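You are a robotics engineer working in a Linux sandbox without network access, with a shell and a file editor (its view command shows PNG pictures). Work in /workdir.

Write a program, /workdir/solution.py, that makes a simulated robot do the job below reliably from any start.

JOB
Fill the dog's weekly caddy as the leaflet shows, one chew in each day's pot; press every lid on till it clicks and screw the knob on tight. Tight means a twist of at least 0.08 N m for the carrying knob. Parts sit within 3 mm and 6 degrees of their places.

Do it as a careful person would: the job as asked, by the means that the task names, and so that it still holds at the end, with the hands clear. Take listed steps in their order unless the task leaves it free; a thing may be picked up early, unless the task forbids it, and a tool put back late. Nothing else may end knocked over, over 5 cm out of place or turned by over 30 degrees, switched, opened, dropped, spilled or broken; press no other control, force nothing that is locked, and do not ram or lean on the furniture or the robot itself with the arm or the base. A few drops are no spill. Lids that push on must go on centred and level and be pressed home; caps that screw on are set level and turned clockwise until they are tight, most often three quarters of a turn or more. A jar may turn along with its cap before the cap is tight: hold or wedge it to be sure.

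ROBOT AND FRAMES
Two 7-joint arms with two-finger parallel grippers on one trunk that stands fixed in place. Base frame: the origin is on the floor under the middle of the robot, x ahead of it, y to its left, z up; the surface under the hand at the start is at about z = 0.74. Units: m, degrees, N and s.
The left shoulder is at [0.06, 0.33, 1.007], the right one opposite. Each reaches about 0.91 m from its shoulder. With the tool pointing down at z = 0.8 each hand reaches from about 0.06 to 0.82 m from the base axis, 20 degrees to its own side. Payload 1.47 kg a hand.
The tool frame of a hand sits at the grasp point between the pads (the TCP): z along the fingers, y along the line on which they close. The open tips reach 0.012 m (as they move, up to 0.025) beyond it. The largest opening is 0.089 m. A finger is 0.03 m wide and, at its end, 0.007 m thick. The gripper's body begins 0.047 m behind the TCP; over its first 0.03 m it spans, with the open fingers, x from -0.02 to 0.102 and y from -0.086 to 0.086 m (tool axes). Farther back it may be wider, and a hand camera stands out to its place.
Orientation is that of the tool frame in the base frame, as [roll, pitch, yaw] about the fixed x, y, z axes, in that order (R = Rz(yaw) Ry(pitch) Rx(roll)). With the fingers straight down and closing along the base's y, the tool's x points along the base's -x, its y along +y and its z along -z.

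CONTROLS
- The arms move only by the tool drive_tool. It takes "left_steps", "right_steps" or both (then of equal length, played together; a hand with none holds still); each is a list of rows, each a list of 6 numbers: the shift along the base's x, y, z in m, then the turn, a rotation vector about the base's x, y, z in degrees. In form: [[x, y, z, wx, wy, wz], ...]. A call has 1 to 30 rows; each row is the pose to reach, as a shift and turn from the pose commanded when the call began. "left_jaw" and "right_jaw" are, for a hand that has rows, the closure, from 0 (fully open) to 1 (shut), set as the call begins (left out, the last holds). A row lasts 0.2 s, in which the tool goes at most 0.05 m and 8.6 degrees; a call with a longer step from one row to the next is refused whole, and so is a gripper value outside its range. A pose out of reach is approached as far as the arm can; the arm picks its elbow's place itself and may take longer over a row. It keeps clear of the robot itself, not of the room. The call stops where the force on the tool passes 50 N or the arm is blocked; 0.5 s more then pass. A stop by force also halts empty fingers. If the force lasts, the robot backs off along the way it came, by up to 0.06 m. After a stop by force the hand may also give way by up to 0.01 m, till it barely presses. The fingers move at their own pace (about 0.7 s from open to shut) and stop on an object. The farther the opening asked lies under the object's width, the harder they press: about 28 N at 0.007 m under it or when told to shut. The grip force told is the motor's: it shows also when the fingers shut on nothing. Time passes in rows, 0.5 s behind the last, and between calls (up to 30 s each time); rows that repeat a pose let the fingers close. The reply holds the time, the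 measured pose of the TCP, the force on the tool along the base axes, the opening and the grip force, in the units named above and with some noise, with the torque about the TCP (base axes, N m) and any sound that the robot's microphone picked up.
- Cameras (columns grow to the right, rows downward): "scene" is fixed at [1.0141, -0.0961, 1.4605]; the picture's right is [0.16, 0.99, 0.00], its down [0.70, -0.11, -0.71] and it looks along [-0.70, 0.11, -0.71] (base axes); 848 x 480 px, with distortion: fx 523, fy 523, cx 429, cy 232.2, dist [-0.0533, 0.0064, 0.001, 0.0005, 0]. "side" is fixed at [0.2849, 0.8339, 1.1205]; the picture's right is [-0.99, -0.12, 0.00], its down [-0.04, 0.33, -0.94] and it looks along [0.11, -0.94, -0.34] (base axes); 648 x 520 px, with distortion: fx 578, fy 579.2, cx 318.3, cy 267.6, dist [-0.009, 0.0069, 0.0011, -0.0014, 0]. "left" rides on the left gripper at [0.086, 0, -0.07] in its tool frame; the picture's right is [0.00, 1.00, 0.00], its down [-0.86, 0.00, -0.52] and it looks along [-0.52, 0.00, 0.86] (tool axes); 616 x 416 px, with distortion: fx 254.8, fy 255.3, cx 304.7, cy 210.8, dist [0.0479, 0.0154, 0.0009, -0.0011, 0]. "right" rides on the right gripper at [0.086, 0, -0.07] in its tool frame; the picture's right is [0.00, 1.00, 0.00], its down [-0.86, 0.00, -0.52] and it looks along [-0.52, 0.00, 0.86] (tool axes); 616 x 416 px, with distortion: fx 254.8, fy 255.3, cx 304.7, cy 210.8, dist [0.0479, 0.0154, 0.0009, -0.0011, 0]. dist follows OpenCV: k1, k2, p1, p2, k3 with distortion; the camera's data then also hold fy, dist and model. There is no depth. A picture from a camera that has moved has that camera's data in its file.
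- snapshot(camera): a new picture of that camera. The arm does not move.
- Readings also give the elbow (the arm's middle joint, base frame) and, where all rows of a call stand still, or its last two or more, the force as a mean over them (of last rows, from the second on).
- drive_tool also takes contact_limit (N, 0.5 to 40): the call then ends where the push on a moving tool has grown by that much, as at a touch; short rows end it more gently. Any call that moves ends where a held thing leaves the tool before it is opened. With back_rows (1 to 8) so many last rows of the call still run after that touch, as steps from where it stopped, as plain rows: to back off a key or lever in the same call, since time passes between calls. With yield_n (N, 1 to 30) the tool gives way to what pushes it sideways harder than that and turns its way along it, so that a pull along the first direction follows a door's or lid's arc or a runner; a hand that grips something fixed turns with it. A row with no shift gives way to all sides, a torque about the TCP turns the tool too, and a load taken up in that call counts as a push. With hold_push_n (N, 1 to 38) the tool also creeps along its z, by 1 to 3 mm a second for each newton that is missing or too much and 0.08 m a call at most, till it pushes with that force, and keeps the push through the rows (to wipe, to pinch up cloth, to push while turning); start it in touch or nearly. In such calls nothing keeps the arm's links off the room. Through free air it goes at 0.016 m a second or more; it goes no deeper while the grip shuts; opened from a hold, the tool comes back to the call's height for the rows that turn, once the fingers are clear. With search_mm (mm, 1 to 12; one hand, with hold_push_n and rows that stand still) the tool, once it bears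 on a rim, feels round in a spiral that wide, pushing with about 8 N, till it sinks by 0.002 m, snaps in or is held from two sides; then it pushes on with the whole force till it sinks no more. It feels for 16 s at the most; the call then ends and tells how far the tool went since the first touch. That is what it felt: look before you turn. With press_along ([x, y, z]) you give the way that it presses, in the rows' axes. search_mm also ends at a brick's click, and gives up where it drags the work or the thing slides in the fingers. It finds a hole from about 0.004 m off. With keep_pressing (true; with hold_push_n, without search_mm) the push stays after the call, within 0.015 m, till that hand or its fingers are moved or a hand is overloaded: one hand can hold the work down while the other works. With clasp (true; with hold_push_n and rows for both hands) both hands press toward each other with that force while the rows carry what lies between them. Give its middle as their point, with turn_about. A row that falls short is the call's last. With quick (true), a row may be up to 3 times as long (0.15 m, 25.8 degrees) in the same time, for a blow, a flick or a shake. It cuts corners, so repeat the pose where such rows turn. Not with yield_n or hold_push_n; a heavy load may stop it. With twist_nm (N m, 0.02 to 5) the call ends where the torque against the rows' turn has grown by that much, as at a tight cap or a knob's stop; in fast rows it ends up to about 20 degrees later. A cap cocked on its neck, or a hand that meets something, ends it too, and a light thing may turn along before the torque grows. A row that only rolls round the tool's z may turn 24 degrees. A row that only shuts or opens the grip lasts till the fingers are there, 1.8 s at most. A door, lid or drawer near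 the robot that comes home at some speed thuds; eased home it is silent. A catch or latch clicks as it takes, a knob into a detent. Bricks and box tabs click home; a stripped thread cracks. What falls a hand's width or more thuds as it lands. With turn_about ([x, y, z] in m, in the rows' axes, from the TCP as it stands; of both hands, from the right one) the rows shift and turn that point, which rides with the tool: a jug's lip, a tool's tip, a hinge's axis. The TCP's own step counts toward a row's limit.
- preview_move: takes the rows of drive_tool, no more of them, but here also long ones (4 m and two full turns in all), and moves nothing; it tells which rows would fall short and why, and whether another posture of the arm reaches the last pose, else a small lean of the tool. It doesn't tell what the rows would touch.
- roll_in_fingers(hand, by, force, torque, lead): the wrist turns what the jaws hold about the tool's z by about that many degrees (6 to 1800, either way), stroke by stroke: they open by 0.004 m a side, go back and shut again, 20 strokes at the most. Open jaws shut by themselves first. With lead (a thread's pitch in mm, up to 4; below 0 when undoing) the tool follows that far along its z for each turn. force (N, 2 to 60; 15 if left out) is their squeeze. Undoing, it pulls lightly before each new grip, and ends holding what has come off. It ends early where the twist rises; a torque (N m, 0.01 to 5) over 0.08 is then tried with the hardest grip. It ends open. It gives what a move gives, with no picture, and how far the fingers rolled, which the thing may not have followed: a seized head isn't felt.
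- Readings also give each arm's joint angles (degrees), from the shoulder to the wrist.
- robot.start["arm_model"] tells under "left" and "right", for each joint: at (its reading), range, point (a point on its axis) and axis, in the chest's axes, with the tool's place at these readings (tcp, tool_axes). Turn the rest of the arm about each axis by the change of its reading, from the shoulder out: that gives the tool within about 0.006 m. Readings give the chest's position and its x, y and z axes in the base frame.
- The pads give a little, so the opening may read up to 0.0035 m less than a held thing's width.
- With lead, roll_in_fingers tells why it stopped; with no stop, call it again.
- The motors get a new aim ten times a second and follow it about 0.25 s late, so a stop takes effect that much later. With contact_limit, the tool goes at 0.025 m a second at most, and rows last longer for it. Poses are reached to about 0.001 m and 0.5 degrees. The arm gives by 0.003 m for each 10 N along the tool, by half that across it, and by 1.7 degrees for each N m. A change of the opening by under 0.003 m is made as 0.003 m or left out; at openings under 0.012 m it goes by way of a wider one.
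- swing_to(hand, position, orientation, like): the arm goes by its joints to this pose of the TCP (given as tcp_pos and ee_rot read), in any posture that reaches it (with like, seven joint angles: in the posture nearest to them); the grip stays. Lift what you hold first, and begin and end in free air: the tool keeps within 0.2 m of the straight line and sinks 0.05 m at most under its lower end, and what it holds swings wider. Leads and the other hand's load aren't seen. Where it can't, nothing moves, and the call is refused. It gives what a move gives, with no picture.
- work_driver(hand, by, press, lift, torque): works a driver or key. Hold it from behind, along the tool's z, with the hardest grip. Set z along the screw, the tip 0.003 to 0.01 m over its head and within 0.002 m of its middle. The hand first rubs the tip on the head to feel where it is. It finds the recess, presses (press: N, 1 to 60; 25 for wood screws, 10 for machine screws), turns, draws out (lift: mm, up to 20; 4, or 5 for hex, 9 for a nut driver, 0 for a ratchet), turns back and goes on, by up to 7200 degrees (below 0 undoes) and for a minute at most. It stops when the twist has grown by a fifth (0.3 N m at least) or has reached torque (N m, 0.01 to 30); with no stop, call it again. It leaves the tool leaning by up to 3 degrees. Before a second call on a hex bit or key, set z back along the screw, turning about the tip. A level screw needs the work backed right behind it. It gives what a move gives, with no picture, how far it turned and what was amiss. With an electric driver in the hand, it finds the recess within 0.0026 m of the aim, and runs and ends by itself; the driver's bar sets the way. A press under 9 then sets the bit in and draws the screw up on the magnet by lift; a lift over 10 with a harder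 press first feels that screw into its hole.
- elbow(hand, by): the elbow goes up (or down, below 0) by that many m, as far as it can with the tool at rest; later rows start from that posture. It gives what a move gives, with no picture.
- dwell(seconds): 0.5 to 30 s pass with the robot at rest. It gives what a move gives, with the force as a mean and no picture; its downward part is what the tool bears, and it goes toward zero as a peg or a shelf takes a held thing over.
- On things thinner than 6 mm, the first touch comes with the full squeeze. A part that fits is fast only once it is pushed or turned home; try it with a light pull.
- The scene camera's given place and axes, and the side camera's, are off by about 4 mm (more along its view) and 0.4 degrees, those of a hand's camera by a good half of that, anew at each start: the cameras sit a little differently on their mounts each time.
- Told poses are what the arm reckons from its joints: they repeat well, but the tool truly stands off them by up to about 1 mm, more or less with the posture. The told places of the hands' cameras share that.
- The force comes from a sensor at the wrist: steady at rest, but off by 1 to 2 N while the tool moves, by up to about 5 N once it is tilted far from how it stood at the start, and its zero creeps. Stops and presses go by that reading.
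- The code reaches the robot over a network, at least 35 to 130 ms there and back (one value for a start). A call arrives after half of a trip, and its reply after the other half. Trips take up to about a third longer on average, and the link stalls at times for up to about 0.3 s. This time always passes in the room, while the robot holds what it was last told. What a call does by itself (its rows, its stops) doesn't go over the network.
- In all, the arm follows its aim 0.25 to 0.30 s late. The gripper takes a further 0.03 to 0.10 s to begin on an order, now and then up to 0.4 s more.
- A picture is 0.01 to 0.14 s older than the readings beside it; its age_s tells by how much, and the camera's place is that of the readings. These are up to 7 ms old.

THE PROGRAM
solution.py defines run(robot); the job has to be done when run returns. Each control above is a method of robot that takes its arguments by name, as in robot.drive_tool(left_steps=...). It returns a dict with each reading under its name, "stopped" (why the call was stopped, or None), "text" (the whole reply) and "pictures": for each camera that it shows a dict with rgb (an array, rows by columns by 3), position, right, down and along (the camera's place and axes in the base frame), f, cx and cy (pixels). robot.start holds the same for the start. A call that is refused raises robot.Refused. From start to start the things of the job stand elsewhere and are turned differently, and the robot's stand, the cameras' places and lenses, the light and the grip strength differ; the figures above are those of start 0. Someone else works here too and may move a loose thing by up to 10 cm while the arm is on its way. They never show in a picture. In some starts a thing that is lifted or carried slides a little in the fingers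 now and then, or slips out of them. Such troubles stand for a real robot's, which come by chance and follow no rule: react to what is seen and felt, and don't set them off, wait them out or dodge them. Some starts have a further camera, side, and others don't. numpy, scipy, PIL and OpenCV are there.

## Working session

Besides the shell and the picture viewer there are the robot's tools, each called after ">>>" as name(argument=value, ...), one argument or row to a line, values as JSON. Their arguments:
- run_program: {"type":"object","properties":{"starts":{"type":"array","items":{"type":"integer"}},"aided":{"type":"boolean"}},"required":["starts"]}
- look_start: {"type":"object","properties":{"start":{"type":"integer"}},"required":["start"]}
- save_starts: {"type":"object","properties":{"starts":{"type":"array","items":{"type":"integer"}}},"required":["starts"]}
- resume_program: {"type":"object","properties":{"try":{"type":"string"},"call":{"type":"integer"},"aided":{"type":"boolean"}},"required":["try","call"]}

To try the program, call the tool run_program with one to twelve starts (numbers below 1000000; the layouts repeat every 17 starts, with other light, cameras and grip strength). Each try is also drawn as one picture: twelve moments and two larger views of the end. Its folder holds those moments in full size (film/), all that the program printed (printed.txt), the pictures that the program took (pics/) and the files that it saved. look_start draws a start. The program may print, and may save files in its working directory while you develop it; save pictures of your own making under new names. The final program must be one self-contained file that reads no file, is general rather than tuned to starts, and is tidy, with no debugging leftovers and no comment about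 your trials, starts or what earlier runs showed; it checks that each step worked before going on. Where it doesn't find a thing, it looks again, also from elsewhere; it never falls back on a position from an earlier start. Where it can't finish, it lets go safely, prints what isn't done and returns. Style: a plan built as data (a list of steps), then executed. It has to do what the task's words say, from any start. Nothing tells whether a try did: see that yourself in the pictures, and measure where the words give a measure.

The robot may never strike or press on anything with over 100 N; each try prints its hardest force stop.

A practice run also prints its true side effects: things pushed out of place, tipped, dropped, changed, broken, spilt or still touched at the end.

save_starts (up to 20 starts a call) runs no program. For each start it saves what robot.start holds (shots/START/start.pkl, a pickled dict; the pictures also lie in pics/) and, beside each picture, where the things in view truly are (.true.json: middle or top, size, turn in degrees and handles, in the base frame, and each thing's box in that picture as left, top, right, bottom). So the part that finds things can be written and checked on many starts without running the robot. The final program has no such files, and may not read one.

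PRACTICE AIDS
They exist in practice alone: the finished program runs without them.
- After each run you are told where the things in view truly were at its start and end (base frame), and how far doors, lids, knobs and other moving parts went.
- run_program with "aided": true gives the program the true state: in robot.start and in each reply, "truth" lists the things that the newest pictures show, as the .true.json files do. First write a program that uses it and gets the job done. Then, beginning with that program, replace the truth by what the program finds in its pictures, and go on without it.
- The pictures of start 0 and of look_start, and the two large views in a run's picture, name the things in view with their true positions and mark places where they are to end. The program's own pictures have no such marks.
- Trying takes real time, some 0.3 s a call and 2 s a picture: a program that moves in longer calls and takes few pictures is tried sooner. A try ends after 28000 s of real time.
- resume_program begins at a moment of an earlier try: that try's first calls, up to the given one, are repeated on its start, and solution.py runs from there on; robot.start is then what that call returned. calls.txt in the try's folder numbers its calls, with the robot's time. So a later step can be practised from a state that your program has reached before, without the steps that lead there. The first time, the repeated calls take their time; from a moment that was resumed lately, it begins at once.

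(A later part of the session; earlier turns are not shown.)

View /tmp/s212.png

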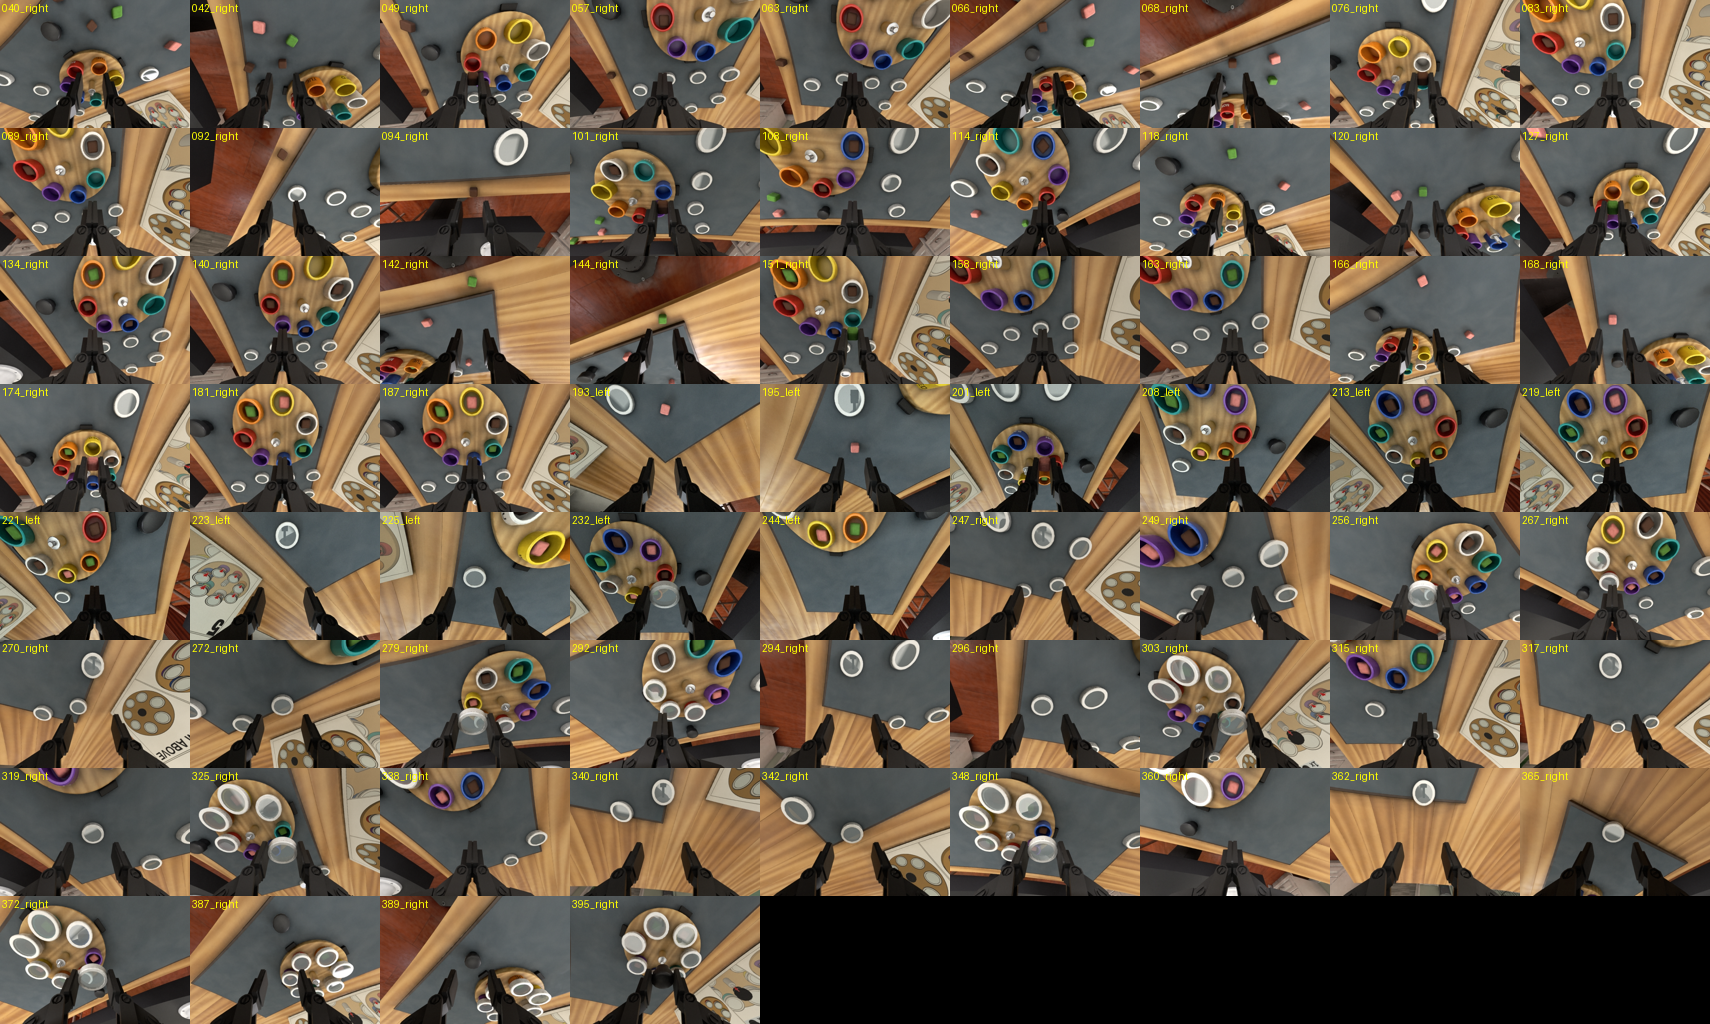

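View /tmp/s214.png

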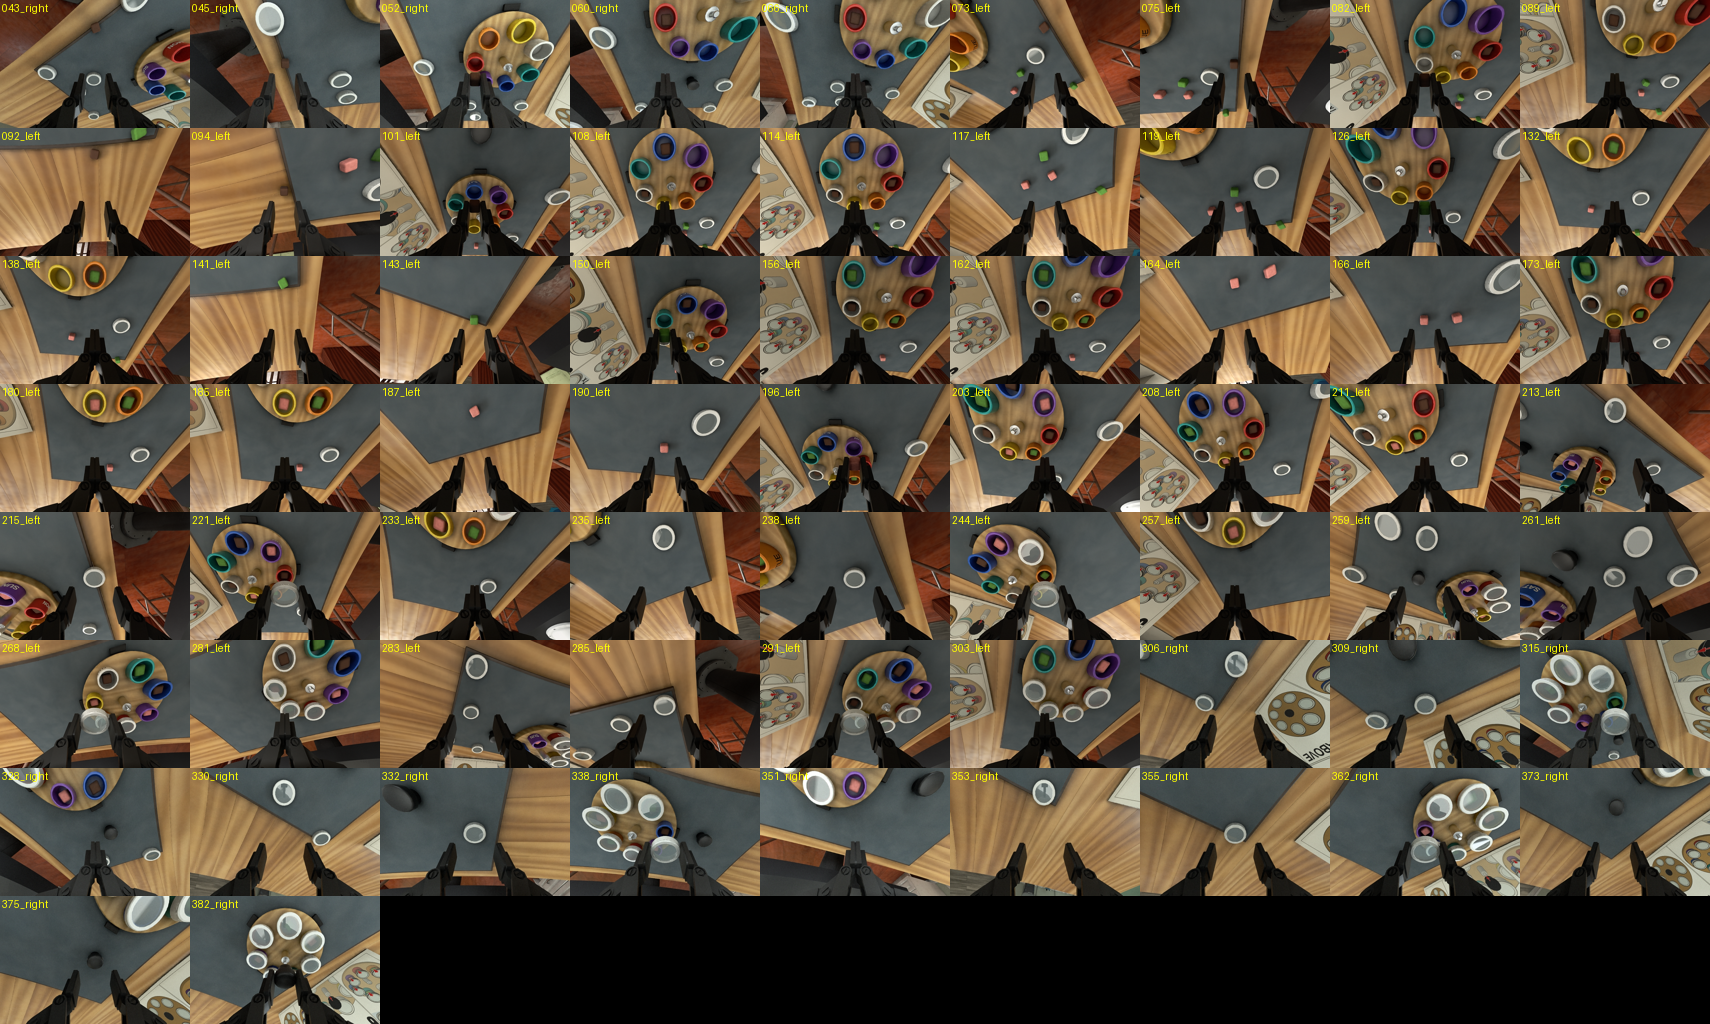

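View /tmp/s217.png

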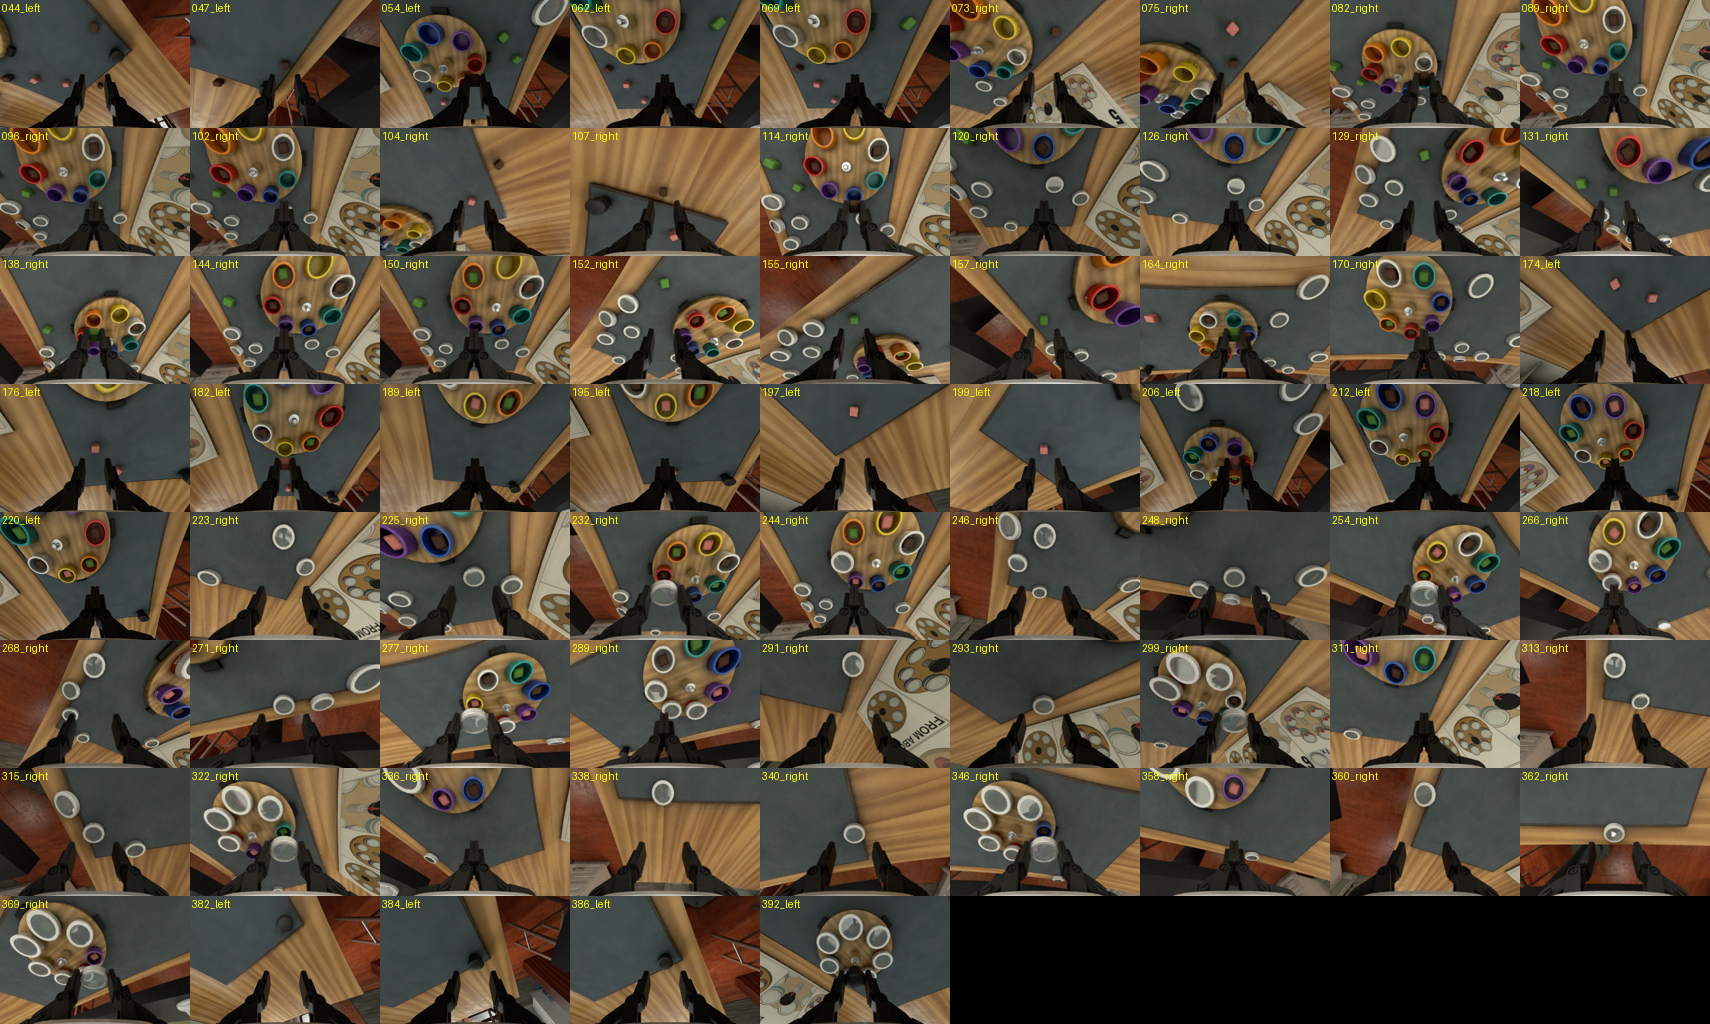

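View /tmp/s218.png

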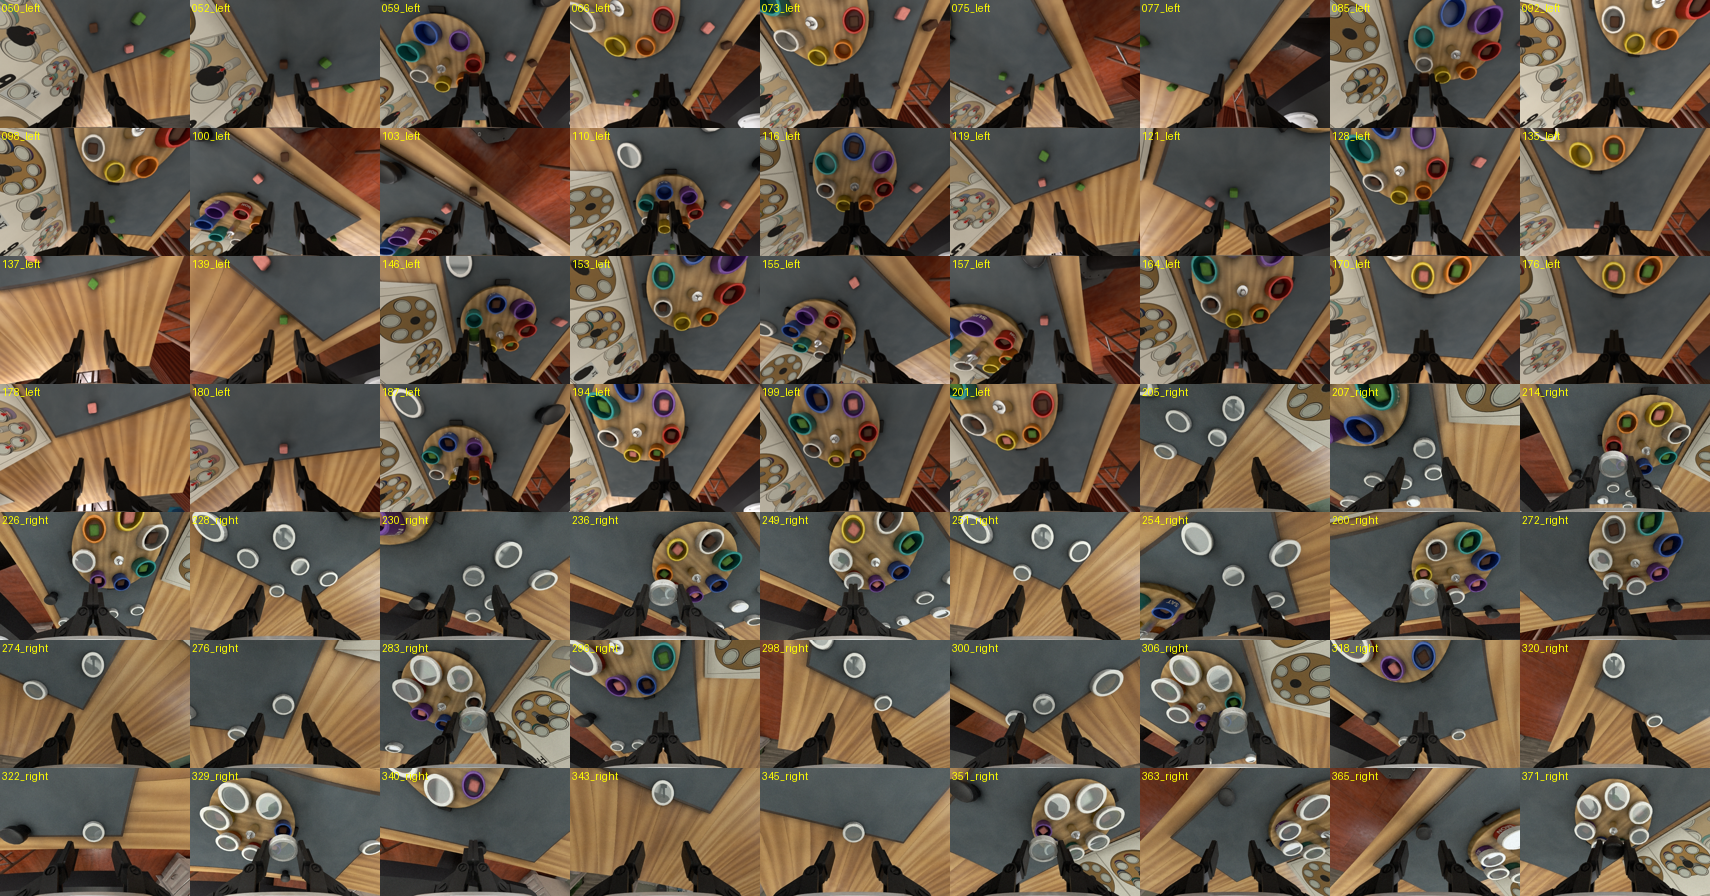

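View /tmp/s216.png

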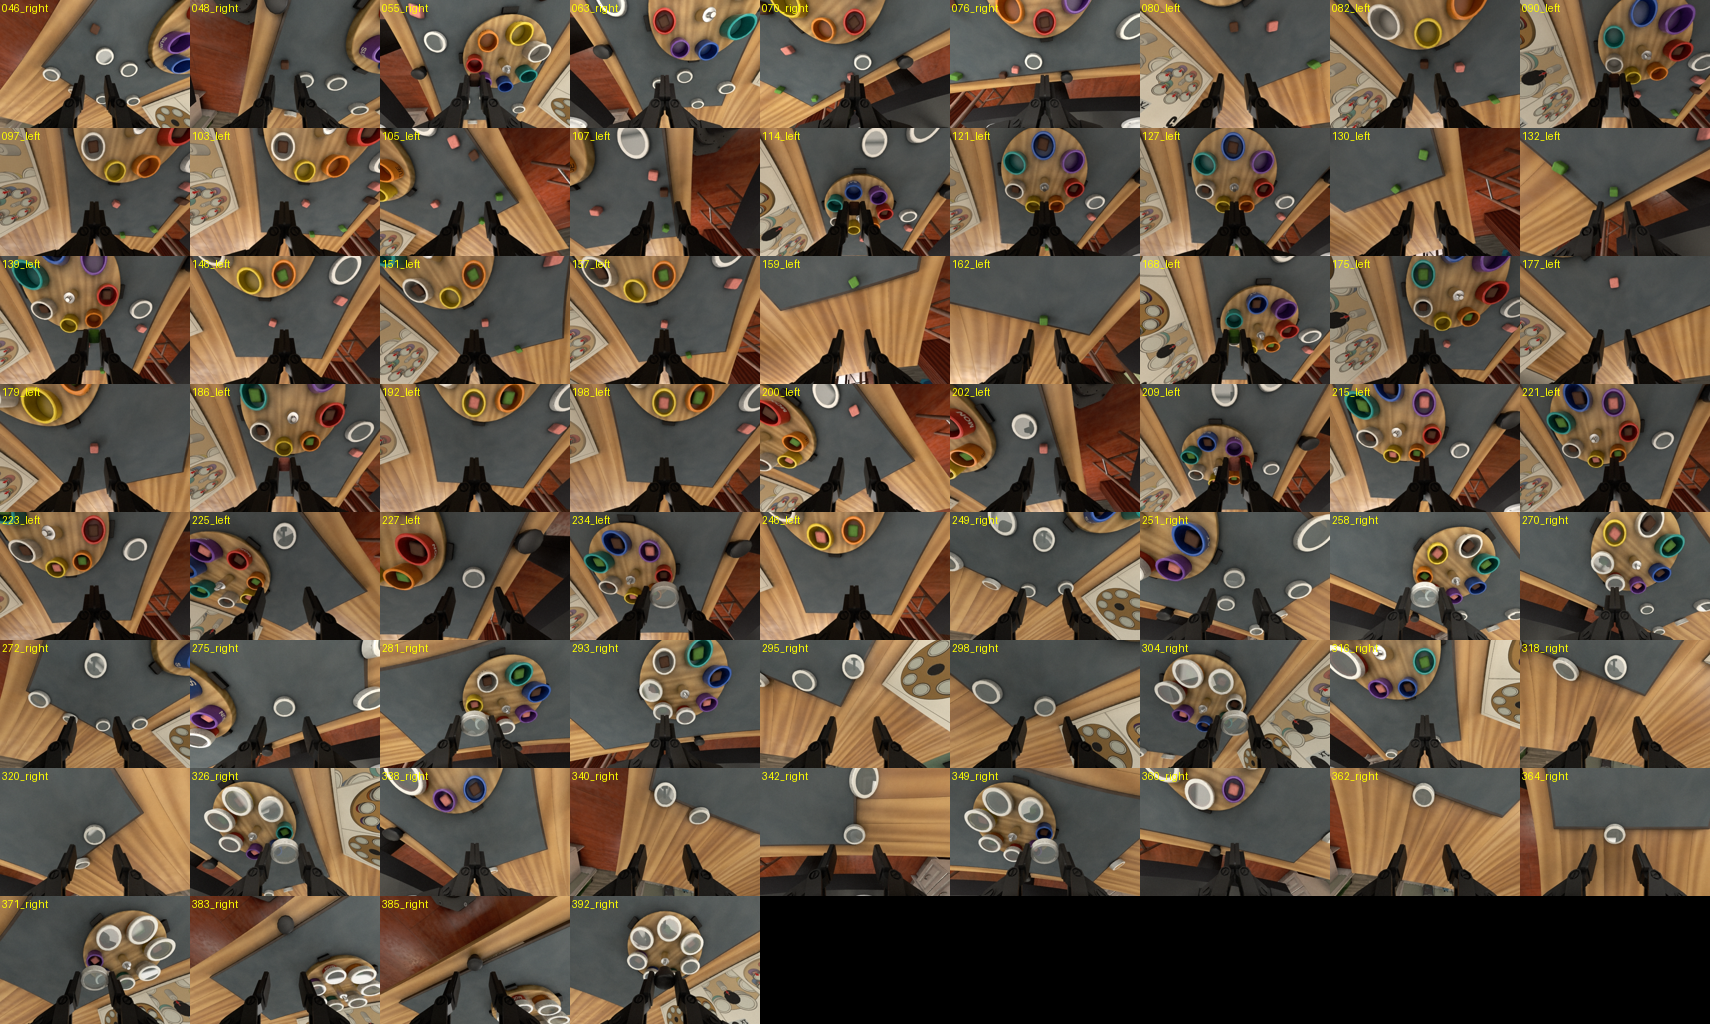

